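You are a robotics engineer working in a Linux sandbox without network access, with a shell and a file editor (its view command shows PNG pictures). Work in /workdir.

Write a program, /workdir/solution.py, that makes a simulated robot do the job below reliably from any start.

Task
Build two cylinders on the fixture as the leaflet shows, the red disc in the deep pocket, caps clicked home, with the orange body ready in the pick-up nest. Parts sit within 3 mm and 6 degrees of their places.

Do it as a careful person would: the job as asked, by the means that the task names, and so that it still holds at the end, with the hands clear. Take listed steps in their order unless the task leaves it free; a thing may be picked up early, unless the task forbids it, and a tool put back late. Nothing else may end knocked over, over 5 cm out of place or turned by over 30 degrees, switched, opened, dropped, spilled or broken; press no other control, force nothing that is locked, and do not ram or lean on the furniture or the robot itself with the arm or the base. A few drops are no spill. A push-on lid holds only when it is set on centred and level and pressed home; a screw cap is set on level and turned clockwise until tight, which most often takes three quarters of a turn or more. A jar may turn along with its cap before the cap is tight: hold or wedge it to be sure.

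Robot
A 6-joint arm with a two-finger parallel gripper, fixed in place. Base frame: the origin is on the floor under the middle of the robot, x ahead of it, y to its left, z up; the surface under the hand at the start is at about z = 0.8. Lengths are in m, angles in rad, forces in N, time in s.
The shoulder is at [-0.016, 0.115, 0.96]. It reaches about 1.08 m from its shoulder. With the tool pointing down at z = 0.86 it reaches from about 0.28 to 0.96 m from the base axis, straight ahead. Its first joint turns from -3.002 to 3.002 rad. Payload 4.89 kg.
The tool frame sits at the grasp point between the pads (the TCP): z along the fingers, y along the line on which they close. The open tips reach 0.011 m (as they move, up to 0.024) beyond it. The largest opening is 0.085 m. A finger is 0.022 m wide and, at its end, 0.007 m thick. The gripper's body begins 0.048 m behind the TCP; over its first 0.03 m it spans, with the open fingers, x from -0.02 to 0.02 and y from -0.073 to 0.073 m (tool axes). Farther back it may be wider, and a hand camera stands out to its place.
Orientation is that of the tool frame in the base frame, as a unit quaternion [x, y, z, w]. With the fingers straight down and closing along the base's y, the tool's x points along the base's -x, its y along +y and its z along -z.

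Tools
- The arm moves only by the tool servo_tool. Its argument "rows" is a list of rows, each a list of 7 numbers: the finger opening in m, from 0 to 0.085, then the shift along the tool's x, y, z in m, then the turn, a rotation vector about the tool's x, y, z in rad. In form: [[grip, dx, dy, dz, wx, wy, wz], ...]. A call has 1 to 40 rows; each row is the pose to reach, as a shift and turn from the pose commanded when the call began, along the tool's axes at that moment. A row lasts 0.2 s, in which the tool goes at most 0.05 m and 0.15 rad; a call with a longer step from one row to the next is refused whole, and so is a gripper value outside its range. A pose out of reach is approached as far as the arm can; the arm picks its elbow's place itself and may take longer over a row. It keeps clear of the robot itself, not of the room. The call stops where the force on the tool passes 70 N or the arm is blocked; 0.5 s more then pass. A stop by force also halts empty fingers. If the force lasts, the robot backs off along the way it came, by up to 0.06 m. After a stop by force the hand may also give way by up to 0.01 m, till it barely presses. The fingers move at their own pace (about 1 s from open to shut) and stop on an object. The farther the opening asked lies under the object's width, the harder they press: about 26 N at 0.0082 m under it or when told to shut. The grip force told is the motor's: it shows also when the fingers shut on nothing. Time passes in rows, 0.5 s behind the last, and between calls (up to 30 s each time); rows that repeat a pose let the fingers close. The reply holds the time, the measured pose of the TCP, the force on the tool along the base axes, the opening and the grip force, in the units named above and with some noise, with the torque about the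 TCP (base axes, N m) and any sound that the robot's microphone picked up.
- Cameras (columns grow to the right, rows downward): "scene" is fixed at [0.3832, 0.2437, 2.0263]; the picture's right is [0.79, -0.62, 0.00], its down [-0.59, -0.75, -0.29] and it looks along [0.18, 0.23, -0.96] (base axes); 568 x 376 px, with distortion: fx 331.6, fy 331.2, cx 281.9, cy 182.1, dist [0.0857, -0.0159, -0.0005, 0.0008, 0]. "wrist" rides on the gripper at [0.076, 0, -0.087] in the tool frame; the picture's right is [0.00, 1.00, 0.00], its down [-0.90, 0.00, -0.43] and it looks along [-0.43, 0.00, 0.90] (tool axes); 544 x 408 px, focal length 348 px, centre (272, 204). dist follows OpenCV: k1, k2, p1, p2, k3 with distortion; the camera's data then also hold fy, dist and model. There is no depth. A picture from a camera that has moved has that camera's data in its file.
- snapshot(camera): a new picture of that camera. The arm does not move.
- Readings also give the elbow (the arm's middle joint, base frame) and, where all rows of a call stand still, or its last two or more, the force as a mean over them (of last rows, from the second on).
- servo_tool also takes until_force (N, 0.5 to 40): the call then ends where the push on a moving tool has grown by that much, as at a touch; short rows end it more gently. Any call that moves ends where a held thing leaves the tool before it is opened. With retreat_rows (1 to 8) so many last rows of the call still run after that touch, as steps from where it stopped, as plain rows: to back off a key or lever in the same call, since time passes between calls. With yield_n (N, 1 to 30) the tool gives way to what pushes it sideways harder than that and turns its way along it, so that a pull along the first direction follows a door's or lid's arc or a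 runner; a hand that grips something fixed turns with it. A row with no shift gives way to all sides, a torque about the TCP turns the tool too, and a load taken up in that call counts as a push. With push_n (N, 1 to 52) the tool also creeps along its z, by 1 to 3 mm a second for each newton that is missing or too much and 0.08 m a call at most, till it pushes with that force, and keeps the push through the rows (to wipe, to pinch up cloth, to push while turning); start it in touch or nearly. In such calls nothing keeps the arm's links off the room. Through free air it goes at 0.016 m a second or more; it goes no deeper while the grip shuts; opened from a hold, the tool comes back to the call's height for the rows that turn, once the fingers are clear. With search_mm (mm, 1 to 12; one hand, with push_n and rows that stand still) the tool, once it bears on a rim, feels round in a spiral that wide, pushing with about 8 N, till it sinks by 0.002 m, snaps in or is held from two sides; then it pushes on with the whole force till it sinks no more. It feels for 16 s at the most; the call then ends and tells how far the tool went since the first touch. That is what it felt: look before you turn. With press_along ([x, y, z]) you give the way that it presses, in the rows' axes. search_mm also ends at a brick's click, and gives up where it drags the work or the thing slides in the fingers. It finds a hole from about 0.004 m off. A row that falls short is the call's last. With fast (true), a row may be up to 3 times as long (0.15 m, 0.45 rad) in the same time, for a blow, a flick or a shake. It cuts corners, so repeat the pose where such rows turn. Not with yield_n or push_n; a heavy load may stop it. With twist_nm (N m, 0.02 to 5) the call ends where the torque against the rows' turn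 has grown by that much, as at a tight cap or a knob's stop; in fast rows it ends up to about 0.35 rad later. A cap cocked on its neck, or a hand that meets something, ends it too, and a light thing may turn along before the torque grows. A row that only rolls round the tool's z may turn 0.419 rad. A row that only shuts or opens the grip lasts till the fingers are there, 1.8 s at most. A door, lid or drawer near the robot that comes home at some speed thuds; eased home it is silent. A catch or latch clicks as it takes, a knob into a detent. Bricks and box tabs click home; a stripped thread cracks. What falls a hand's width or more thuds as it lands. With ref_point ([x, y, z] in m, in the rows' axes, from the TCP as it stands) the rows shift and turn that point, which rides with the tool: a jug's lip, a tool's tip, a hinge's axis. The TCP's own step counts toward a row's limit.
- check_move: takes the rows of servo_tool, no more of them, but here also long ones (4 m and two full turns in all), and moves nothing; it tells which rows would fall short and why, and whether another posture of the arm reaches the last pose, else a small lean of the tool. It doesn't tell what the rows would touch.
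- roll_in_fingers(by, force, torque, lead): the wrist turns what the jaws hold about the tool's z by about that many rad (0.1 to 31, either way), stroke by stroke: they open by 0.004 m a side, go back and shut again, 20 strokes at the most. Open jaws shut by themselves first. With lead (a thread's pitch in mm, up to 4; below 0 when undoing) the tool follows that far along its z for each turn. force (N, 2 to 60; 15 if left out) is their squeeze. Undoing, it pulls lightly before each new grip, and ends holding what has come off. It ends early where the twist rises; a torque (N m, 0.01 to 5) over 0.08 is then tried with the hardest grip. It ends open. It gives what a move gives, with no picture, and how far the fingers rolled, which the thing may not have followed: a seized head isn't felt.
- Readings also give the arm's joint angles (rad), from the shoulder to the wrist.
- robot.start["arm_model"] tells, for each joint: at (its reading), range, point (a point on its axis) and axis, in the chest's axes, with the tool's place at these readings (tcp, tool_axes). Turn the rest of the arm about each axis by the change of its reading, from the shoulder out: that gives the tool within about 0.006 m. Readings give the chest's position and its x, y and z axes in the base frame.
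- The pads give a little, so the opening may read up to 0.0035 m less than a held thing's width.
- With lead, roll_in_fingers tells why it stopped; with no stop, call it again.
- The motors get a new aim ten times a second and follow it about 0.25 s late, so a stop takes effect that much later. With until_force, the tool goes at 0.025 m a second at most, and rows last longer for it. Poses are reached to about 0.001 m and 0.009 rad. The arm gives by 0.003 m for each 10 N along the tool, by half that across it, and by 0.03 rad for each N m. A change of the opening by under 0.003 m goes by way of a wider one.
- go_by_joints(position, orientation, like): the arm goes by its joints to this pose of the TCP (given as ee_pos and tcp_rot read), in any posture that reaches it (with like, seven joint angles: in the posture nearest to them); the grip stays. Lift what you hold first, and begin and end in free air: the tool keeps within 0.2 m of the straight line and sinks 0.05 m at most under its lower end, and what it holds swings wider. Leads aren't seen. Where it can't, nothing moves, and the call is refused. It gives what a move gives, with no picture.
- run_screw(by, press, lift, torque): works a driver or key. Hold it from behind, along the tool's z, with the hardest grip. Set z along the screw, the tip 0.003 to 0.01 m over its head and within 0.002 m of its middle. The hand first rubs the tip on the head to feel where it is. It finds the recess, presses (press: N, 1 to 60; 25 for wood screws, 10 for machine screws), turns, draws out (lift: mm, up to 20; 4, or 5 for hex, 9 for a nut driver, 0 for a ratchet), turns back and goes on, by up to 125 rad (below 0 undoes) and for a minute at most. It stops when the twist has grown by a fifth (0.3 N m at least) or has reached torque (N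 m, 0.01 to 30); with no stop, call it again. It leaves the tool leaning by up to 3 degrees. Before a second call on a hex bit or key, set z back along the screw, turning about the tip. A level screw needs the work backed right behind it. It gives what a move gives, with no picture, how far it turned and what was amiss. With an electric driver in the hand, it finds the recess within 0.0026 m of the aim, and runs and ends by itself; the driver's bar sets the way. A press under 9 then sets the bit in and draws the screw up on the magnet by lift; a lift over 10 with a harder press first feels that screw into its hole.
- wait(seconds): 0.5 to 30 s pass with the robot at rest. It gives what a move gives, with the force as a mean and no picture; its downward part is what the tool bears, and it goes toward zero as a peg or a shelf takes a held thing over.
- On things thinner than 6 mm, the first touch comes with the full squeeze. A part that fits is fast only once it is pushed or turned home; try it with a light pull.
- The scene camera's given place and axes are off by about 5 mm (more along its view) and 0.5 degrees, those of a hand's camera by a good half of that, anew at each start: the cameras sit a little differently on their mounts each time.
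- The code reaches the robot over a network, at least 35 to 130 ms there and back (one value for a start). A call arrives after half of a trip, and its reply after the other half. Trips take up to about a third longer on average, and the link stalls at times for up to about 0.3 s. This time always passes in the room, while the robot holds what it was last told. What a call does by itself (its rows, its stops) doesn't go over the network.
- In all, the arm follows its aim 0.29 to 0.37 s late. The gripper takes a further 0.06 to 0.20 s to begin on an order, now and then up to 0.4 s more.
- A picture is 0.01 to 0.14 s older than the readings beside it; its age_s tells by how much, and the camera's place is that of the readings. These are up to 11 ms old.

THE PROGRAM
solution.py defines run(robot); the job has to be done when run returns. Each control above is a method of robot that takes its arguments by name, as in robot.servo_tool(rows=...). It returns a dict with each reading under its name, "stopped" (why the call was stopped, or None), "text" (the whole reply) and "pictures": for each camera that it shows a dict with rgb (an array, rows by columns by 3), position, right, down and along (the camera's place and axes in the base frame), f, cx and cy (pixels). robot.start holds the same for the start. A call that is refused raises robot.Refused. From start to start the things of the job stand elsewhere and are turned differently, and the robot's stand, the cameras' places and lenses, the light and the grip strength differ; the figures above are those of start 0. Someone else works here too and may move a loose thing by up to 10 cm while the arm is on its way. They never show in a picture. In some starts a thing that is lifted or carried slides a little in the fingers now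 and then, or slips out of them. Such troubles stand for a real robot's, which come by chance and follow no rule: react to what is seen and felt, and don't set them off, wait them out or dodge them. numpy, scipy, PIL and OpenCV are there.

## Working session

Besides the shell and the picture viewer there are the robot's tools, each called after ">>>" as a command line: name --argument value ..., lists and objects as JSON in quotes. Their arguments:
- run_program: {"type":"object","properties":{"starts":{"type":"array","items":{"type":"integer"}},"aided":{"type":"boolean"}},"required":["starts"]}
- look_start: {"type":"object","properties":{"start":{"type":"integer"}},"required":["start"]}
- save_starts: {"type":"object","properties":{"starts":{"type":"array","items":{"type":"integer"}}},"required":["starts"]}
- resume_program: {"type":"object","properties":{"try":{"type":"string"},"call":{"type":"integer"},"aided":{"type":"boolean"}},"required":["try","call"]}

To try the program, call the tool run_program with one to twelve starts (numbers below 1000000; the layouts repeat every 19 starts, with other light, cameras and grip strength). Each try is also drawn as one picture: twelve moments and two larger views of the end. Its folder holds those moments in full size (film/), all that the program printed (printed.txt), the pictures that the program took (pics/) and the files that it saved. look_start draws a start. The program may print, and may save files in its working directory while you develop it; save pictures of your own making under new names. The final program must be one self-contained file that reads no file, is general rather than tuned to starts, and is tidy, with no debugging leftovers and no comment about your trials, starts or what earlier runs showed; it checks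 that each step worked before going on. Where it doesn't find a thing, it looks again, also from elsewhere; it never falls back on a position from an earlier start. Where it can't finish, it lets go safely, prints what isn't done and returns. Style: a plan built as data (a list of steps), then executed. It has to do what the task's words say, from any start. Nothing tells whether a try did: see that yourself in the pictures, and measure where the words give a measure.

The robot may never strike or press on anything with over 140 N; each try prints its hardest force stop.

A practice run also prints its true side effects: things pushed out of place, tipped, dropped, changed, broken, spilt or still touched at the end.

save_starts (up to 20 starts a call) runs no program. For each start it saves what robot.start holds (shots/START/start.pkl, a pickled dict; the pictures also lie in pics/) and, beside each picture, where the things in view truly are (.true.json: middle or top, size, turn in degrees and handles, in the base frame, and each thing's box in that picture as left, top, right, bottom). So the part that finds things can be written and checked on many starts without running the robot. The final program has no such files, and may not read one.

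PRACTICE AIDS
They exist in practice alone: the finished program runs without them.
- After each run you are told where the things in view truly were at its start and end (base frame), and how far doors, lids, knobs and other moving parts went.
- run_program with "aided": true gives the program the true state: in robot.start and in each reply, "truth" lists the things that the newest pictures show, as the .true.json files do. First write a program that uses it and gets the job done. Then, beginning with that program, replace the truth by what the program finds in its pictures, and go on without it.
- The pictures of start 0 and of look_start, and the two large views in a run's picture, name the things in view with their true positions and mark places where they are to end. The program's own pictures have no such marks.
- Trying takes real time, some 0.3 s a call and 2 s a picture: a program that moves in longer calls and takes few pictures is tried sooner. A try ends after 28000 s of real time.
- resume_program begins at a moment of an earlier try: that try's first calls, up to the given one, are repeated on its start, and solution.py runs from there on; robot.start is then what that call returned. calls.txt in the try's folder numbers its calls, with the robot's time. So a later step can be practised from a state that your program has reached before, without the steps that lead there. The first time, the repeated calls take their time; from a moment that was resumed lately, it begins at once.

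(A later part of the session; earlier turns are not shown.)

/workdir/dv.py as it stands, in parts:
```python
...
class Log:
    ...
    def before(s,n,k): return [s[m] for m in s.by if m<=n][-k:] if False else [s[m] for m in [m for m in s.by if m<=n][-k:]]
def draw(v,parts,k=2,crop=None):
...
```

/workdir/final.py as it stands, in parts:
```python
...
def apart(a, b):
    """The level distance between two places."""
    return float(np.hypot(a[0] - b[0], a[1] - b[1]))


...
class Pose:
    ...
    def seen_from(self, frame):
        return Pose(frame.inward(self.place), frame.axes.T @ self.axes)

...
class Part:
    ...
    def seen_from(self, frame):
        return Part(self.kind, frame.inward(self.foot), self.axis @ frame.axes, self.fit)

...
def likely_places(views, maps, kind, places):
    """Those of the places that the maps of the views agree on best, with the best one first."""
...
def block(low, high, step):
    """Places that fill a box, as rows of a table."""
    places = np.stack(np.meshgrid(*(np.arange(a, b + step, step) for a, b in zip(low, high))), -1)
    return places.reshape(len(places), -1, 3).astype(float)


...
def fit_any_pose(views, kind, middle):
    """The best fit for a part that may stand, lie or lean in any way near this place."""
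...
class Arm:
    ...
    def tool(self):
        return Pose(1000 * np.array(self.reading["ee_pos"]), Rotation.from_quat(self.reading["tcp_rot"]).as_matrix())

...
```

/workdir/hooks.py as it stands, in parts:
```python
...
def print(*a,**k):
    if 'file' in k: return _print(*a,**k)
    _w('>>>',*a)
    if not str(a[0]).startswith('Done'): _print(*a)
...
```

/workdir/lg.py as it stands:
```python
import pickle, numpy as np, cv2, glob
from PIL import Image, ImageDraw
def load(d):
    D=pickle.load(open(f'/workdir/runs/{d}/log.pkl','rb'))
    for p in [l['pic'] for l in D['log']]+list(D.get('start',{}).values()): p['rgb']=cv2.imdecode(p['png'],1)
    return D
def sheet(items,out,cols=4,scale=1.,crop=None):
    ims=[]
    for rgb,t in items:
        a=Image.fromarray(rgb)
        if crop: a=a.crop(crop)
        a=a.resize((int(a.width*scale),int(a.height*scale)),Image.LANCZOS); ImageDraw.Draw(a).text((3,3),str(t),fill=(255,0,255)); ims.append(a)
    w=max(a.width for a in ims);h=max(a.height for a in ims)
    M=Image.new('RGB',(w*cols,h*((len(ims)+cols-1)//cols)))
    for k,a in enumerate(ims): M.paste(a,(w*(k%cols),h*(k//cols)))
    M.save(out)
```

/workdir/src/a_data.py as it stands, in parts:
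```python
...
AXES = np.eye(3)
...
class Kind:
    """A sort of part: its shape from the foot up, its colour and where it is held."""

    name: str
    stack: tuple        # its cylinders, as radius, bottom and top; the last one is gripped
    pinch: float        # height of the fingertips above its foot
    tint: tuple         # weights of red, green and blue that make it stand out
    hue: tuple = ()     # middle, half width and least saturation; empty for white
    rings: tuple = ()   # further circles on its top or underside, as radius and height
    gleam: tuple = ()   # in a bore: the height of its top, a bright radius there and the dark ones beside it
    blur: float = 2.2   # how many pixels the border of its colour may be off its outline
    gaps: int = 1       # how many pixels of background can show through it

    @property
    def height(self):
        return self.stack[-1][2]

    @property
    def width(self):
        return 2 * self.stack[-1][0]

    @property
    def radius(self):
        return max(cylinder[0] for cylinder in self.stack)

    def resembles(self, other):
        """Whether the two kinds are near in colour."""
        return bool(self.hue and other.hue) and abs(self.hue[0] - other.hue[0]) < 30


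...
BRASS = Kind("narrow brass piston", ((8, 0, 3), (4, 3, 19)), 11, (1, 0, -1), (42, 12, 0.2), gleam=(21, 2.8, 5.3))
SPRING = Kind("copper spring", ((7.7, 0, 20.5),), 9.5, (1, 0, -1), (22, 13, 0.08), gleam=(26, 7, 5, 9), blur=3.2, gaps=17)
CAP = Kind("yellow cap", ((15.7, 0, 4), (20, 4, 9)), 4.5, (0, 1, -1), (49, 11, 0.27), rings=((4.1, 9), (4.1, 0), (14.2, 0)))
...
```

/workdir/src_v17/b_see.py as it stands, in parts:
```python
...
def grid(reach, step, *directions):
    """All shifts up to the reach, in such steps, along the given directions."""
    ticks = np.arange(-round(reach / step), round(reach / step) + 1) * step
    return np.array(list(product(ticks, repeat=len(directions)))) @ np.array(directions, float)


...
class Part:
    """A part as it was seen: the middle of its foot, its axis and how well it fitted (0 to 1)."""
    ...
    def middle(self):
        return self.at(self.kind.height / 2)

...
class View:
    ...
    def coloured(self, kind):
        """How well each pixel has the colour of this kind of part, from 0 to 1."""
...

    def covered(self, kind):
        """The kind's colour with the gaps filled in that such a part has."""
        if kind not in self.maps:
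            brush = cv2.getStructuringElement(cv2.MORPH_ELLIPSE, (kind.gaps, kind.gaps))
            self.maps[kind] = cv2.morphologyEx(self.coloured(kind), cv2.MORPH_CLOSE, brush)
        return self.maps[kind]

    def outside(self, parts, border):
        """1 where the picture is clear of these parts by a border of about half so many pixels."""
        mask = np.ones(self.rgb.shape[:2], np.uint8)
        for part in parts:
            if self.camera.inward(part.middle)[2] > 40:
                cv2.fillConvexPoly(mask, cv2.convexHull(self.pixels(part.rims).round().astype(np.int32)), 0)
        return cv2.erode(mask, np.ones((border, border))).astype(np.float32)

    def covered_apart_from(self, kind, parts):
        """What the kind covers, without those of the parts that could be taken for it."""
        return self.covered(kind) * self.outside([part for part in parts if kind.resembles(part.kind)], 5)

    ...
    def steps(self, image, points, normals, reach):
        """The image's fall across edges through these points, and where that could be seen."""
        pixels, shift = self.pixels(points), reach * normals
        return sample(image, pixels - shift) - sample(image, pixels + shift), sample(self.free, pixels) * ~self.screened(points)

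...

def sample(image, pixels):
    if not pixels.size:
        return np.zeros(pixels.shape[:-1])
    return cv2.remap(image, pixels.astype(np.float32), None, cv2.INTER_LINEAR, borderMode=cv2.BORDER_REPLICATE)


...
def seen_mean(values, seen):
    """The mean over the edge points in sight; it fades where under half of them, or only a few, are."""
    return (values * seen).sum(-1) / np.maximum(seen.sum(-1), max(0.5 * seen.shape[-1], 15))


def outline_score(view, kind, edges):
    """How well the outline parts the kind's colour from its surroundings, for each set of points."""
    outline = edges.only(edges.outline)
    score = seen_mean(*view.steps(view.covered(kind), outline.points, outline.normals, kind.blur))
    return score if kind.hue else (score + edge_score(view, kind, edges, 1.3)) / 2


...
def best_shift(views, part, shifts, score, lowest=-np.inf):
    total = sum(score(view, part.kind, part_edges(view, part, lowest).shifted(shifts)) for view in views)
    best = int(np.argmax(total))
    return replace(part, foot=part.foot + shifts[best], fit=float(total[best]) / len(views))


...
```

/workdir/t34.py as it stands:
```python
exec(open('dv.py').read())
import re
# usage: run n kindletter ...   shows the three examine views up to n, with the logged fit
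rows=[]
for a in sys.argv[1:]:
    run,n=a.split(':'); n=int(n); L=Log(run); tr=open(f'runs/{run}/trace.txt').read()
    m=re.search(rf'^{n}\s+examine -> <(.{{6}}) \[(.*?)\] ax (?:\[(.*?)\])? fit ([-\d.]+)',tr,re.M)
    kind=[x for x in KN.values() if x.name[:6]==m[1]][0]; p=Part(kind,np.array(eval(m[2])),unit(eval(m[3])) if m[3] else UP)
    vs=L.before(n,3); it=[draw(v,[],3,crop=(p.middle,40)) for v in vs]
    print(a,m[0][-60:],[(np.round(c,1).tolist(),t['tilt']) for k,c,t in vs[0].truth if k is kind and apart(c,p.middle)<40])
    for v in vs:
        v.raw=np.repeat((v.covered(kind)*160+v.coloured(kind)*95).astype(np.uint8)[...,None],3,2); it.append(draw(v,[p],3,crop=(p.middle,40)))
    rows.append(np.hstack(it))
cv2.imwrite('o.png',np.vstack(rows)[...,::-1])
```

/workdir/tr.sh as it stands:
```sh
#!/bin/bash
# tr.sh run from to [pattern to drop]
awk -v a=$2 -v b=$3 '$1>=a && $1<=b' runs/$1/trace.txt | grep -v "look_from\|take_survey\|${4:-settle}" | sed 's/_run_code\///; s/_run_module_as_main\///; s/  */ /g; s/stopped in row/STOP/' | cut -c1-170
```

```bash
cd /workdir; cat > t40.py <<'E'
exec(open('dv.py').read())
import re
rows=[]
def wire(v):
    rgb=v.rgb; g=rgb[...,1:].mean(2); k=cv2.getStructuringElement(cv2.MORPH_ELLIPSE,(7,7))
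    bg=cv2.morphologyEx(g,cv2.MORPH_CLOSE,k); dark=np.clip(((bg-g)/(bg+10)-0.06)/0.12,0,1)
    warm=np.log((rgb[...,0]+10)/(rgb[...,2]+10)); w=warm-cv2.morphologyEx(cv2.GaussianBlur(warm,(0,0),1.5),cv2.MORPH_OPEN,np.ones((15,15)))
    return dark,np.clip(w/0.2,0,1),dark*np.clip((w-0.03)/0.05,0,1)
for a in sys.argv[1:]:
    run,n=a.split(':'); n=int(n); L=Log(run); vs=L.before(n,3)[:2]
    c=min([c for k,c,t in vs[0].truth if k is SPRING],key=lambda c:apart(c,vs[0].tool.seen_from(L.frame).place)); it=[]
    for v in vs:
        it.append(draw(v,[],2,crop=(c,45)))
        for m in wire(v):
            v.raw=np.repeat((m*255).astype(np.uint8)[...,None],3,2); it.append(draw(v,[],2,crop=(c,45)))
    rows.append(np.hstack(it))
cv2.imwrite('o.png',np.vstack(rows)[...,::-1])
E
python t40.py 018_start26:97 018_start26:763 018_start27:98 018_start27:247 018_start27:1025 
```

```text
(no output)
```

View /workdir/o.png

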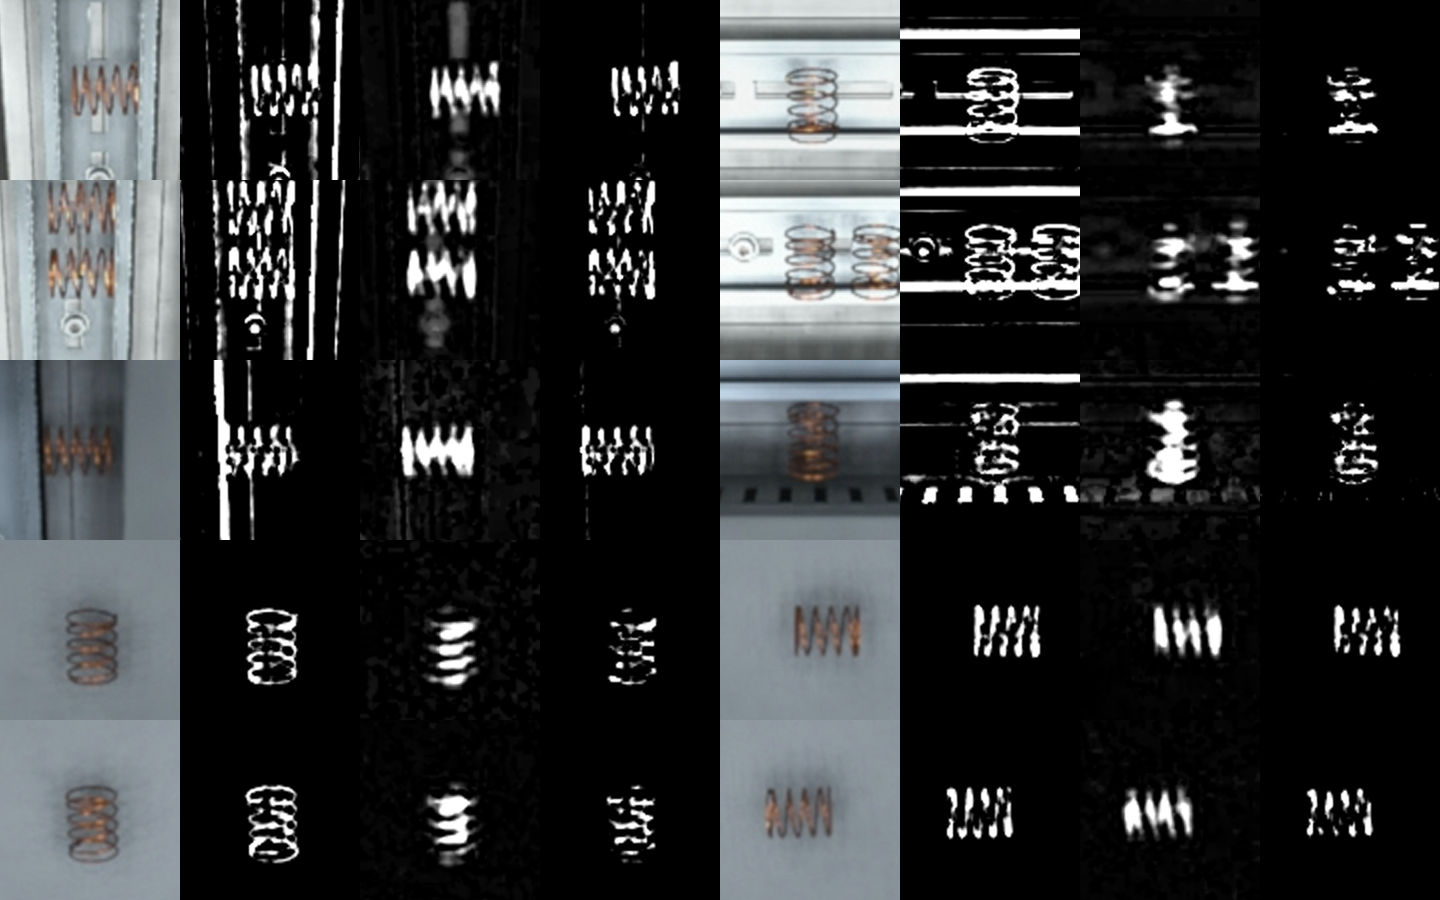

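```bash
cd /workdir; cat t36.py; cat t35.py | head -40; ls runs | cut -c1-3 | sort | uniq -c; du -sh runs; df -h . | tail -1
```

```text
exec(open('dv.py').read())
C=pickle.load(open('springs.pkl','rb'))
def mk(d):
    v=View.__new__(View); v.__dict__.update(d); v.maps={}
    for k in ('told','tool','frame','camera'): setattr(v,k,Pose(*d[k]))
    return v
C=[(r,n,m,a,[mk(d) for d in ds]) for r,n,m,a,ds in C]
if __name__=='__main__':
  for least in (.16,.1,.05):
    for r,h in ((7.7,22),(7.7,20.5),(7.2,20.5),(6.8,20)):
        K=replace(SPRING,stack=((r,0,h),),hue=(22,13,least)); f=[]
        for run,n,m,a,vs in C:
            a=a*np.sign(a[2]+1e-3); p=best_shift(vs,Part(K,m-h/2*a,a),grid(1,.5,*AXES),outline_score); f.append((abs(a[2])<.5,p.fit))
        f=np.array(f); print(least,r,h,'lying',np.percentile(f[f[:,0]>0,1],[0,25,50,100]),'up',np.percentile(f[f[:,0]==0,1],[0,25,50,100]))
exec(open('dv.py').read())
import os,re
C=[]
for run in [r for r in sorted(os.listdir('runs')) if r[:3] in('015','017')]:
    L=Log(run); tr=open(f'runs/{run}/trace.txt').read(); done=[]
    for n in re.findall(r'^(\d+)\s+examine -> <copper',tr,re.M):
        n=int(n); ns=[m for m in L.by if m<=n][-3:]; ls=[L.by[m] for m in ns]; pl=np.mean([L.frame.inward(l['tool'][0]) for l in ls],0)
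        T=lambda name:[L.frame.inward(1000*np.array(t['centre'])) for l in ls for t in l['truth'] if t['name']==name and apart(L.frame.inward(1000*np.array(t['centre'])),pl)<25]
        lo,up=T('copper spring'),T('upper coils')
        if not(lo and up) or abs(np.linalg.norm(lo[0]-up[0])-8)>2: continue
        mid=(lo[0]+up[0])/2
        if any(np.linalg.norm(mid-c)<2 for c in done) or mid[1]>168: continue
        done.append(mid); vs=[L[m] for m in ns]
        for v in vs: del v.raw, v.truth
        C.append((run,n,mid,unit(up[0]-lo[0]),[v.__dict__ for v in vs]))
        size=[t.get('size') for l in ls for t in l['truth'] if t['name'] in('copper spring','upper coils')]
print(len(C),sum(abs(c[3][2])<.5 for c in C),size[:2])
for c in C:
    for d in c[4]:
        for k in ('told','tool','frame','camera'): d[k]=(d[k].place,d[k].axes)
pickle.dump(C,open('springs.pkl','wb'))
      1 002
      1 003
      1 004
      1 005
      1 006
      1 007
      1 008
      1 009
      1 010
      1 011
      6 012
      3 013
      8 014
      4 015
      6 016
      6 017
      6 018
3.5G	runs
/dev/vda        252G  5.4G   76G   7% /
```

```bash
cd /workdir; sed -i "s/in('015','017')/in('015','017','018')/" t35.py; python t35.py
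python - <<'E'
def sub(f,a,b,n=1):
    s=open(f).read(); assert s.count(a)==n,(f,a,s.count(a)); open(f,'w').write(s.replace(a,b))
sub('src/b_see.py','''        """The kind's colour with the gaps filled in that such a part has."""
        if kind not in self.maps:
            brush = cv2.getStructuringElement(cv2.MORPH_ELLIPSE, (kind.gaps, kind.gaps))
            self.maps[kind] = cv2.morphologyEx(self.coloured(kind), cv2.MORPH_CLOSE, brush)
        return self.maps[kind]
''','''        """What such a part covers. A spring's thin wire loses its colour, so dark lines by its colour count too."""
        if kind is not SPRING:
            return self.coloured(kind)
        if kind not in self.maps:
            grey = self.rgb[..., 1:].mean(2)
            behind = closed(grey, P[0])
            lines = np.clip((behind - grey) / (behind + 10) / P[1] - 0.5, 0, 1)
            lines -= np.max([cv2.morphologyEx(lines, cv2.MORPH_OPEN, np.ones(shape)) for shape in ((1, P[4]), (P[4], 1))], 0)
            near = np.clip(cv2.GaussianBlur(self.coloured(kind), (0, 0), P[2]) / P[3] - 0.3, 0, 1)
            self.maps[kind] = closed(np.maximum(self.coloured(kind), lines * near), 17)
        return self.maps[kind]
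''')
sub('src/b_see.py','''def sample(image, pixels):''','''def closed(image, size):
    """The image with its dark gaps up to this size filled in."""
    return cv2.morphologyEx(image, cv2.MORPH_CLOSE, cv2.getStructuringElement(cv2.MORPH_ELLIPSE, (size, size)))


def sample(image, pixels):''')
E
cat > t41.py <<'E'
__name__='x'
exec(open('t36.py').read())
from multiprocessing import Pool
cv2.setNumThreads(1)
for PP in eval(sys.argv[1]):
    P=PP; f=[]
    for run,n,m,a,vs in C:
        for v in vs: v.maps.pop(SPRING,None)
        a=a*np.sign(a[2]+1e-3); p=best_shift(vs,Part(SPRING,m-10.25*a,a),grid(1,.5,*AXES),outline_score); f.append((abs(a[2])<.5,p.fit))
    f=np.array(f); print(P,'lying',np.percentile(f[f[:,0]>0,1],[0,10,25,50,100]),'up',np.percentile(f[f[:,0]==0,1],[0,10,25,50,100]),flush=True)
E
python t41.py "[(7,.12,6,100,45),(7,.12,6,.05,400),(7,.12,6,.05,45),(7,.12,6,.02,45),(7,.12,8,.03,45),(7,.12,4,.03,45),(5,.12,6,.03,45),(7,.2,6,.03,45),(7,.08,6,.03,45),(7,.12,6,.03,30)]"
```

```text
100 48 [[0.016, 0.016, 0.012], [0.016, 0.016, 0.012]]
(7, 0.12, 6, 100, 45) lying [0.24 0.33 0.46 0.7  0.99] up [0.85 0.98 1.   1.   1.  ]
(7, 0.12, 6, 0.05, 400) lying [0.28 0.62 0.77 0.91 1.  ] up [0.34 0.43 0.52 0.84 1.  ]
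(7, 0.12, 6, 0.05, 45) lying [0.47 0.74 0.79 0.91 1.  ] up [0.37 0.56 0.67 0.86 1.  ]
(7, 0.12, 6, 0.02, 45) lying [0.41 0.66 0.74 0.92 1.  ] up [0.24 0.47 0.61 0.81 1.  ]
(7, 0.12, 8, 0.03, 45) lying [0.39 0.61 0.7  0.92 1.  ] up [0.16 0.44 0.58 0.79 1.  ]
(7, 0.12, 4, 0.03, 45) lying [0.56 0.79 0.83 0.91 1.  ] up [0.49 0.62 0.71 0.89 1.  ]
(5, 0.12, 6, 0.03, 45) lying [0.48 0.72 0.8  0.88 1.  ] up [0.36 0.57 0.7  0.87 1.  ]
(7, 0.2, 6, 0.03, 45) lying [0.47 0.61 0.67 0.87 1.  ] up [0.39 0.67 0.78 0.92 1.  ]
(7, 0.08, 6, 0.03, 45) lying [0.37 0.59 0.69 0.92 0.99] up [0.23 0.33 0.45 0.73 1.  ]
(7, 0.12, 6, 0.03, 30) lying [0.49 0.72 0.78 0.92 1.  ] up [0.34 0.53 0.66 0.85 1.  ]
```

```bash
cd /workdir; python - <<'E'
def sub(f,a,b,n=1):
    s=open(f).read(); assert s.count(a)==n,(f,a,s.count(a)); open(f,'w').write(s.replace(a,b))
sub('src/b_see.py','''            self.maps[kind] = closed(np.maximum(self.coloured(kind), lines * near), 17)''','''            light = np.clip((cv2.medianBlur(grey.clip(0, 255).astype(np.uint8), P[6]) - float(P[5])) / 20, 0, 1, dtype=np.float32)
            self.maps[kind] = closed(np.maximum(self.coloured(kind), lines * near * light), 17)''')
E
python t41.py "[(7,.12,4,.03,45,70,31),(7,.12,4,.03,45,90,31),(7,.12,4,.03,45,110,31),(7,.12,4,.03,45,90,51),(7,.12,4,.03,45,110,51),(7,.12,3,.02,45,100,51),(7,.12,4,.03,400,100,51),(7,.12,3,.02,400,100,51)]"
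```

```text
(7, 0.12, 4, 0.03, 45, 70, 31) lying [0.58 0.84 0.88 0.92 1.  ] up [0.57 0.7  0.85 0.93 1.  ]
(7, 0.12, 4, 0.03, 45, 90, 31) lying [0.58 0.79 0.89 0.93 1.  ] up [0.57 0.76 0.9  0.98 1.  ]
(7, 0.12, 4, 0.03, 45, 110, 31) lying [0.58 0.72 0.87 0.93 1.  ] up [0.6  0.81 0.92 0.99 1.  ]
(7, 0.12, 4, 0.03, 45, 90, 51) lying [0.58 0.8  0.89 0.93 1.  ] up [0.57 0.73 0.89 0.98 1.  ]
(7, 0.12, 4, 0.03, 45, 110, 51) lying [0.58 0.72 0.89 0.93 1.  ] up [0.58 0.81 0.93 0.99 1.  ]
(7, 0.12, 3, 0.02, 45, 100, 51) lying [0.6  0.75 0.89 0.94 1.  ] up [0.65 0.82 0.95 0.99 1.  ]
(7, 0.12, 4, 0.03, 400, 100, 51) lying [0.57 0.75 0.87 0.93 1.  ] up [0.51 0.69 0.82 0.99 1.  ]
(7, 0.12, 3, 0.02, 400, 100, 51) lying [0.6  0.77 0.88 0.92 1.  ] up [0.6  0.73 0.86 0.99 1.  ]
```

```bash
cd /workdir; python - <<'E'
import re
def sub(f,a,b,n=1):
    s=open(f).read(); assert s.count(a)==n,(f,a,s.count(a)); open(f,'w').write(s.replace(a,b))
s=open('src/b_see.py').read()
a=s.index('    def covered(self, kind):'); b=s.index('    def outside(self')
s=s[:a]+'''    def covers(self, kind):
        """Maps of what such a part covers. A spring has gaps, and where its wire loses its colour it is a dark line."""
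        if kind is not SPRING:
            return [self.coloured(kind)]
        if kind not in self.maps:
            copper, grey = self.coloured(kind), self.rgb[..., 1:].mean(2)
            behind = closed(grey, 7)
            lines = np.clip(8 * (behind - grey) / (behind + 10) - 0.5, 0, 1)
            near = np.clip(cv2.GaussianBlur(copper, (0, 0), P[0]) / P[1] - 0.3, 0, 1)
            self.maps[kind] = [closed(copper, 17), closed(np.maximum(copper, lines * near), 17)]
        return self.maps[kind]

'''+s[b:]
open('src/b_see.py','w').write(s)
sub('src/b_see.py','return self.covered(kind) * self.outside','return self.covers(kind)[0] * self.outside')
sub('src/b_see.py','''    score = seen_mean(*view.steps(view.covered(kind), outline.points, outline.normals, kind.blur))
''','''    score = np.max([seen_mean(*view.steps(cover, outline.points, outline.normals, kind.blur)) for cover in view.covers(kind)], 0)
''')
sub('src/a_data.py','''    gaps: int = 1       # how many pixels of background can show through it
''','')
sub('src/a_data.py',', gaps=17','')
E
sed -i 's/v.covered(kind)/v.covers(kind)[-1]/' t34.py
cat > t37.py <<'E'
__name__='x'
exec(open('t36.py').read())
import multiprocessing as mp, __main__
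cv2.setNumThreads(1)
def one(c):
    run,n,m,a,vs=c; rng=np.random.default_rng(n); place=m+rng.uniform(-1,1,3)*(8,8,12)
    for v in vs: v.maps.pop(SPRING,None)
    q=(likely_places(vs,[v.covers(SPRING)[0] for v in vs],SPRING,block(place-20,place+20,2)) or [place])[0]
    p=fit_any_pose(vs,SPRING,q)
    return abs(a[2])<.5,p.fit,apart(p.middle,m),p.middle[2]-m[2],np.degrees(np.arccos(min(abs(p.axis@a),1)))
P=eval(sys.argv[1])
D=[c for c in C if abs(c[3][2])<.5]+[c for c in C if abs(c[3][2])>.5][::2]
R=np.array([one(c) for c in D])
for name,X in (('lying',R[R[:,0]>0]),('up',R[R[:,0]==0])):
    print(P,name,'fit',np.percentile(X[:,1],[0,10,25,50]),'xy',np.percentile(X[:,2],[50,90,100]).round(1),'z',np.percentile(X[:,3],[0,50,100]).round(1),'ang',np.percentile(X[:,4],[50,90,100]).round(),flush=True)
print([(c[0],c[1],r.round(2).tolist()[1:]) for c,r in zip(D,R) if r[4]>12 or r[2]>2.5])
E
(python t37.py "(3,.02)" > a.txt &  python t37.py "(4,.03)" > b.txt; wait); cat a.txt b.txt
```

```text
Shell command timed out.
Tool interaction exceeded 880.0 seconds.
```

```bash

```

```text
(no output)
```

```bash
cd /workdir; cat a.txt b.txt; ps aux --sort=-%mem | head -5 | cut -c1-150; free -m; ls -la springs.pkl
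```

```text
USER       PID %CPU %MEM    VSZ   RSS TTY      STAT START   TIME COMMAND
root         1  0.4  0.3  67188 12720 ?        S<Ll 16:44   1:30 /process_api --firecracker-init --addr 0.0.0.0:2024 --max-ws-buffer-size 32768 --bloc
agent     4945  0.0  0.1   5392  4308 ?        Ss   22:24   0:00 bash /dev/fd/3
agent     4959  0.0  0.1   7112  4216 ?        R    22:27   0:00 ps aux --sort=-%mem
               total        used        free      shared  buff/cache   available
Mem:            3987         256        3838          13          33        3730
Swap:              0           0           0
-rw-r--r-- 1 agent agent 1065612961 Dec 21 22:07 springs.pkl
```

```bash
cd /workdir; sed -i 's/^    p=fit_any_pose(vs,SPRING,q)/    p=fit_any_pose(vs,SPRING,q)\n    for v in vs: v.maps.clear(); v.__dict__.pop("free",None)/' t37.py; timeout 500 python t37.py "(3.5,.025)"
```

```text
(3.5, 0.025) lying fit [0.47 0.79 0.86 0.91] xy [ 0.6  1.1 21.8] z [-2.3  0.   1. ] ang [ 3.  6. 81.]
(3.5, 0.025) up fit [0.69 0.98 1.   1.  ] xy [0.6 0.9 2.1] z [-11.    0.5   1.7] ang [ 0.  1. 33.]
[('018_start26', 995, [0.52, 21.82, -0.57, 5.22]), ('018_start26', 1034, [0.47, 20.76, 0.11, 72.88]), ('018_start31', 739, [0.63, 2.25, -2.28, 81.28]), ('017_start20', 482, [0.69, 2.13, -11.02, 32.78])]
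```

```bash
cd /workdir; sed -i 's/(0, 0), P\[0\]) \/ P\[1\] - 0.3/(0, 0), 3.5) * 40 - 0.3/' src/b_see.py; grep -n "near = np.clip" src/b_see.py; python t34.py 018_start31:739 017_start20:482 | cut -c1-200;  grep "DROP at\|examine ->\|FAILED\|plan_gr" runs/018_start28/trace.txt | sed 's/  */ /g' | cut -c1-130 | grep -v "fit 0.0" | awk '/DROP/{c++} c==6'; grep "DROP at\|examine ->\|FAILED\|plan_gr" runs/018_start31/trace.txt | sed 's/  */ /g' | cut -c1-130 | grep -v "fit 0.0" | awk '/DROP/{c++} c==4'
```

```text
193:            near = np.clip(cv2.GaussianBlur(copper, (0, 0), 3.5) * 40 - 0.3, 0, 1)
018_start31:739 opper [-58.91, -125.33, 26.06] ax [0.01, 1.0, 0.03] fit 0.90 [([-58.9, -119.5, 27.6], 89)]
017_start20:482 482     examine -> <copper [69.48, 1.32, 6.15] ax  fit 0.85 [([68.7, 1.5, 13.5], 0)]
467 DROP at [-50.5 165. 97.1] None
492 examine -> <narrow [-54.78, 150.96, 20.75] ax [0.03, -0.16, -0.99] fit 0.99> (3s)
492 plan_grasp -> <grasp [-54.5 154.5 28.4] [90. 0.] op 28 w 16 sure False cost 23.1> 
515 examine -> <narrow [-61.3, -114.99, 19.19] ax [0.1, 0.1, -0.99] fit 0.93> (3s)
515 plan_grasp -> <grasp [ -60.3 -114. 26.8] [0. 0.] op 28 w 16 sure False cost 14.0> (4s)
536 examine -> <narrow [-60.15, -114.34, 19.7] ax [0.0, 0.03, -1.0] fit 1.00> (3s)
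536 plan_grasp -> <grasp [ -60.2 -114.1 27.2] [0. 0.] op 28 w 16 sure False cost 14.7> (4s)
556 examine -> <narrow [-60.29, -114.43, 20.08] ax [0.0, 0.08, -1.0] fit 0.99> (3s)
556 plan_grasp -> <grasp [ -60.3 -113.7 27.6] [0. 0.] op 28 w 16 sure False cost 14.4> (5s)
581 examine -> <narrow [-60.44, -114.15, 20.28] ax [0.0, 0.08, -1.0] fit 0.99> (4s)
581 plan_grasp -> <grasp [ -60.4 -113.4 27.8] [0. 0.] op 28 w 16 sure False cost 14.4> (4s)
605 examine -> <narrow [-59.54, -113.94, 19.85] ax [0.0, 0.08, -1.0] fit 0.98> (3s)
605 plan_grasp -> <grasp [ -59.5 -113.2 27.4] [0. 0.] op 28 w 16 sure False cost 14.4> (4s)
632 examine -> <narrow [-60.04, -113.23, 19.94] ax [-0.0, 0.05, -1.0] fit 1.00> (3s)
632 plan_grasp -> <grasp [ -60. -112.7 27.5] [0. 0.] op 28 w 16 sure False cost 14.5> (4s)
652 examine -> <narrow [-60.37, -114.37, 19.48] ax [0.0, 0.03, -1.0] fit 1.00> (4s)
652 plan_grasp -> <grasp [ -60.4 -114.1 27. ] [0. 0.] op 28 w 16 sure False cost 14.7> (6s)
665 >>> FAILED narrow brass piston to the shallow pocket
670 plan_grasp -> <grasp [142.6 0.4 40.6] [0. 0.] op 27 w 15 sure True cost -3.0> 
259 DROP at [-51.1 96.7 96.3] None
280 examine -> <narrow [-54.31, 62.07, 20.74] ax [0.0, 0.05, -1.0] fit 1.00> (4s)
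280 plan_grasp -> <grasp [-54.3 62.6 33.2] [0. 0.] op 28 w 16 sure False cost 14.5> 
305 examine -> <narrow [-56.23, -115.68, 19.48] ax [0.0, 0.05, -1.0] fit 1.00> (3s)
305 plan_grasp -> <grasp [ -56.2 -115.2 27. ] [0. 0.] op 28 w 16 sure False cost 14.5> (4s)
328 examine -> <narrow [-57.07, -115.53, 19.71] ax [0.0, 0.03, -1.0] fit 1.00> (4s)
328 plan_grasp -> <grasp [ -57.1 -115.3 27.2] [0. 0.] op 28 w 16 sure False cost 14.7> (4s)
352 examine -> <narrow [-56.97, -115.3, 19.53] ax [0.0, 0.05, -1.0] fit 1.00> (5s)
352 plan_grasp -> <grasp [ -57. -114.8 27.1] [0. 0.] op 28 w 16 sure False cost 14.5> (6s)
373 examine -> <narrow [-57.62, -115.71, 19.48] ax [0.0, 0.05, -1.0] fit 1.00> (3s)
373 plan_grasp -> <grasp [ -57.6 -115.2 27. ] [0. 0.] op 28 w 16 sure False cost 14.5> (4s)
395 examine -> <narrow [-57.01, -115.2, 19.7] ax [0.0, 0.05, -1.0] fit 1.00> (3s)
395 plan_grasp -> <grasp [ -57. -114.7 27.2] [0. 0.] op 28 w 16 sure False cost 14.5> (4s)
415 examine -> <narrow [-57.18, -115.06, 19.83] ax [0.0, 0.05, -1.0] fit 1.00> (3s)
415 plan_grasp -> <grasp [ -57.2 -114.6 27.4] [0. 0.] op 28 w 16 sure False cost 14.5> (5s)
436 examine -> <narrow [-56.87, -115.06, 19.31] ax [0.0, 0.05, -1.0] fit 1.00> (3s)
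436 plan_grasp -> <grasp [ -56.9 -114.6 26.8] [0. 0.] op 28 w 16 sure False cost 14.5> (4s)
454 >>> FAILED narrow brass piston to the shallow pocket
459 plan_grasp -> <grasp [142.2 0. 40.6] [0. 0.] op 27 w 15 sure True cost -3.0> 
```

View /workdir/o.png

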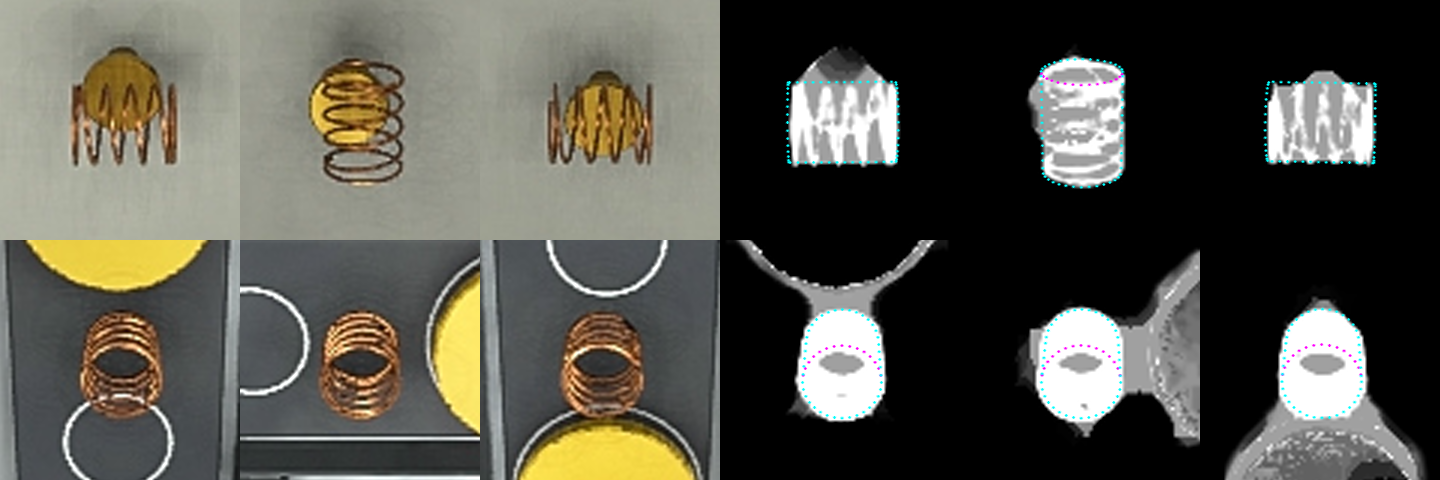

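```bash
cd /workdir; grep "DROP at\|examine ->\|FAILED\|plan_gr" runs/018_start30/trace.txt | sed 's/  */ /g' | cut -c1-130 | grep -v "fit 0.0" | awk '/DROP/{c++} c==5 || c==6'; grep "reach_down/lower" runs/018_start30/trace.txt | grep STOP\\\|stopped | sed 's/  */ /g' | cut -c1-100 | awk 'NR%6==1'; echo; grep -n "70 N\|the force on" runs/018_start29/calls.txt | head; grep "stopped" runs/018_start29/trace.txt | grep -v "lower" | sed 's/  */ /g' | cut -c1-200
```

```text
315 DROP at [-50.4 61.9 96.7] None
336 examine -> <narrow [-50.63, 57.39, 8.71] ax [-0.07, 0.97, -0.23] fit 0.91> (3s)
336 plan_grasp -> <grasp [-51.3 76.6 25.3] [90. 0.] op 28 w 8 sure True cost 10.8> 
398 examine -> <narrow [-50.58, 57.28, 9.22] ax [-0.05, 0.98, -0.21] fit 0.90> (3s)
398 plan_grasp -> <grasp [-51.1 64.6 25.8] [90. 0.] op 28 w 16 sure False cost 12.1> 
459 examine -> <narrow [-50.44, 57.45, 8.84] ax [-0.07, 0.97, -0.23] fit 0.92> (3s)
459 plan_grasp -> <grasp [-51.1 76.7 25.4] [90. 0.] op 28 w 8 sure True cost 10.8> 
523 examine -> <narrow [-50.63, 57.52, 8.78] ax [-0.07, 0.98, -0.2] fit 0.95> (4s)
523 plan_grasp -> <grasp [-51.3 64.8 25.4] [90. 0.] op 28 w 16 sure False cost 12.1> 
585 examine -> <narrow [-50.58, 57.46, 8.52] ax [-0.05, 0.98, -0.21] fit 0.95> (3s)
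585 plan_grasp -> <grasp [-51.1 57.7 25.2] [90. 0.] op 28 w 16 sure False cost 16.4> 
651 examine -> <narrow [-50.88, 57.26, 9.24] ax [-0.04, 0.97, -0.23] fit 0.91> (3s)
651 plan_grasp -> <grasp [-51.3 66.5 25.8] [-30. 0.] op 34 w 22 sure False cost 26.1> 
717 examine -> <narrow [-50.77, 57.53, 8.47] ax [-0.05, 0.98, -0.21] fit 0.94> (3s)
717 plan_grasp -> <grasp [-51.3 66.8 25.2] [0. 0.] op 33 w 21 sure False cost 26.0> 
780 examine -> <narrow [-50.78, 57.47, 8.85] ax [-0.05, 0.98, -0.21] fit 0.93> (3s)
780 plan_grasp -> <grasp [-52.1 66.2 25.4] [30. 0.] op 34 w 22 sure False cost 26.1> 
822 >>> FAILED narrow brass piston to the shallow pocket
827 plan_grasp -> <grasp [142.4 -0.3 40.6] [0. 0.] op 27 w 15 sure True cost -3.0> 
835 DROP at [-50.4 20.6 94.7] None
857 examine -> <copper [-47.77, 30.99, -12.71] ax [-0.51, -0.01, 0.86] fit 0.58> (2s)
863 examine -> <copper [-49.28, 29.44, -3.63] ax [-0.53, 0.1, 0.84] fit 0.65> (2s)
891 plan_grasp -> <grasp [-62. 32.4 33.8] [-15. 0.] op 22 w 15 sure True cost 0.3> 
920 examine -> <copper [-50.54, 29.58, -6.83] ax [-0.37, -0.01, 0.93] fit 0.63> (2s)
926 examine -> <copper [-62.77, 30.33, 6.81] ax [1.0, 0.0, -0.0] fit 0.51> (2s)
954 plan_grasp -> <grasp [-66.3 29.5 33.2] [0. 0.] op 22 w 15 sure True cost 0.9> 
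983 examine -> <copper [-49.19, 29.36, -7.11] ax [-0.45, 0.07, 0.89] fit 0.57> (2s)
989 examine -> <copper [-42.95, 28.56, -5.78] ax [-0.99, -0.04, 0.09] fit 0.54> 
1017 plan_grasp -> <grasp [-53.8 30.1 32.3] [-75. 0.] op 34 w 22 sure False cost 9.9> 
1063 examine -> <copper [-11.52, -124.62, 8.68] ax [-0.02, 1.0, 0.03] fit 0.65> (2s)
1069 examine -> <copper [-11.2, -124.44, 8.07] ax [-0.01, 1.0, 0.01] fit 0.65> 
1075 examine -> <copper [0.2, -112.63, 38.99] ax [0.32, 0.26, 0.91] fit 0.12> 
1103 examine -> <copper [-10.13, -116.42, 8.52] ax fit 0.40> (3s)
1109 plan_grasp -> <grasp [ -11.7 -114.4 26.1] [-85. 0.] op 29 w 15 sure True cost -3.0> 
1133 examine -> <copper [-50.97, -119.91, 1.24] ax fit 1.00> 
1133 plan_grasp -> <grasp [ -51. -119.9 34.8] [0. 0.] op 27 w 15 sure True cost -3.0> 
344 reach_down/lower/shift t 643.2 [-50.7 76.4 32.3] [90.3 -0. ] F [-0.2 0.3 1.8] w 28.4 stopped in 
406 reach_down/lower/shift t 741.5 [-51.9 63.8 32.2] [90.2 0.1] F [-0.8 0. 0.1] w 27.7 stopped in ro
464 reach_down/lower/shift t 834.7 [-51.7 76.3 32. ] [90.3 0.1] F [0.3 0.8 0.2] w 28.5 stopped in ro
528 reach_down/lower/shift t 936.7 [-51.4 63.5 32.2] [90.3 0.1] F [0. 0.4 0.7] w 28.2 stopped in row
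592 reach_down/lower/shift t 1037.6 [-50.4 58.3 32.1] [90.3 -0. ] F [ 0. -1.7 0.2] w 28.6 stopped in
658 reach_down/lower/shift t 1143.5 [-51.2 66.8 31.7] [-29.5 -0.3] F [0.2 0.5 1.3] w 34.2 stopped in
722 reach_down/lower/shift t 1248.8 [-50.9 68. 31.6] [ 0.9 -0.2] F [-0.9 0.3 0.4] w 33.5 stopped in 
789 reach_down/lower/shift t 1356.3 [-52.6 66.9 31.4] [30.2 -0. ] F [0. 0.2 0.3] w 35.1 stopped in r

553 _attempt/pick/grip t 1065.9 [-59. 98.1 30.7] [90. -1.1] F [2.9 4.5 3.1] w 11.7 stopped in row 2: the force on 
```

```bash
cd /workdir; ./tr.sh 018_start30 400 440 "settle\|travel/_go" | grep "lower\|look" | cut -c1-130;  ./tr.sh 018_start30 525 560 "settle\|travel/_go" | grep "lower" | cut -c1-110; echo; ./tr.sh 018_start29 535 560 "settle\|travel/_go\|look ex\|look clu\|likely" | cut -c1-150; grep -h "reach_down/lower" runs/01[678]*/trace.txt | sed 's/[][]/ /g' | awk '$6>55 && $6<75 && $7<31 && $8>80 {print $5,$6,$7,$8,$16}' | head -20
```

```text
405 look _attempt/pick/confirm [-50.8 64.1 48.9] | narrow b [-51. 66.3 7.9] t104
406 reach_down/lower/shift t 741.5 [-51.9 63.8 32.2] [90.2 0.1] F [-0.8 0. 0.1] w 27.7 STOP 8: the force on 
413 reach_down/lower/shift t 750.4 [-51.6 64.9 32. ] [90.2 0.1] F [-0.3 -0.5 0.3] w 27.7 STOP 3: the force on 
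420 reach_down/lower/shift t 759.0 [-50.8 65. 32.1] [90.2 0.1] F [ 0.7 -0.5 0.8] w 27.7 STOP 3: the force on 
425 reach_down/lower/shift t 765.3 [-51.3 63.8 32.2] [90.2 0.1] F [0.1 0.7 0.3] w 27.7 STOP 3: the force on 
428 reach_down/lower/shift t 769.4 [-51.2 65.8 29.4] [90.2 0.1] F [0.5 0. 0.8] w 27.7 STOP 5: the force on 
431 reach_down/lower/shift t 773.1 [-51. 63.6 32. ] [90.2 0.1] F [-0.3 -0.3 1.2] w 27.7 STOP 3: the force on 
528 reach_down/lower/shift t 936.7 [-51.4 63.5 32.2] [90.3 0.1] F [0. 0.4 0.7] w 28.2 STOP 8: the force on 
535 reach_down/lower/shift t 945.5 [-50.9 64.8 32.1] [90.3 0.1] F [0.2 0.4 0.6] w 28.2 STOP 3: the force on 
537 reach_down/lower/shift t 948.3 [-51.2 65.5 29.2] [90.3 0.1] F [ 0.2 0.7 -0.6] w 28.2 STOP 5: the force on 
544 reach_down/lower/shift t 957.0 [-51.4 64.1 32.1] [90.3 0.1] F [-0.4 -1.1 0.3] w 28.2 STOP 3: the force on 
551 reach_down/lower/shift t 965.9 [-51.8 64.8 32.1] [90.3 0.1] F [ 0.7 -0.1 0. ] w 28.2 STOP 4: the force on 
558 reach_down/lower/shift t 974.6 [-52. 63.6 32. ] [90.3 0.1] F [ 0.3 -0.3 -0.2] w 28.2 STOP 3: the force on 

540 fit_any_pose -> <copper [-68.78, 91.58, 8.67] ax [0.96, 0.28, 0.03] fit 0.91> 
540 examine -> <copper [-68.78, 91.58, 8.67] ax [0.96, 0.28, 0.03] fit 0.91> 
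540 locate -> <copper [-68.78, 91.58, 8.67] ax [0.96, 0.28, 0.03] fit 0.91> (2s)
540 >>> The copper spring has fallen over and is stood up again.
540 plan_grasp -> <grasp [-59. 94.5 26.1] [90. 0.] op 36 w 24 sure False cost 13.6> 
546 look _attempt/pick/confirm [-59.3 94.8 65.9] | copper s [-55.3 95.7 8.1] t90
547 reach_down/lower/shift t 1057.9 [-58.6 95.2 26.5] [90.4 -0.1] F [1.6 0.9 1. ] w 36.8 
553 _attempt/pick/grip t 1065.9 [-59. 98.1 30.7] [90. -1.1] F [2.9 4.5 3.1] w 11.7 STOP 2: the force on 
554 lay_down/carry/shift t 1067.8 [-57.6 96.4 65.4] [90.1 -0.7] foot [-67.6 89.7 43.5] F [-0.2 -0.2 -0.1] w 11.7 
555 carry/_go/go t 1073.2 [ -59.9 -115.8 66.4] [180.1 -1. ] foot [ -53.3 -125.8 44.5] F [-0.3 -0.1 0.1] w 11.7 
556 lay_down/_go/go t 1074.9 [ -63.3 -116. 50.4] [180.1 -1. ] foot [ -56.7 -126.1 28.5] F [ 0.1 0.3 -0.4] w 11.7 
557 lay_down/lower/shift t 1077.6 [ -62.3 -116.6 36.6] [180.1 -1. ] foot [ -55.7 -126.6 14.7] F [0.1 0.3 0.2] w 11.7 
558 lay_down/lower/shift t 1080.2 [ -62.8 -116.7 29.4] [180.1 -1. ] foot [ -56.1 -126.8 7.5] F [ 0.3 -0.7 -0.4] w 11.7 STOP 10: the force o 
559 _attempt/lay_down/shift t 1081.5 [ -62.6 -116.7 30.3] [180.1 -1. ] foot [ -55.9 -126.7 8.4] F [-0.3 -0.1 0. ] w 11.7 
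560 lay_down/release/grip t 1083.4 [ -62.6 -116.7 30.3] [180.1 -1. ] F [ 0. -0. 0.1] w 27.9 
-51.2 65.8 29.4 90.2 stopped
-51.2 65.5 29.2 90.3 stopped
-75.5 65.3 29.5 90. 
```

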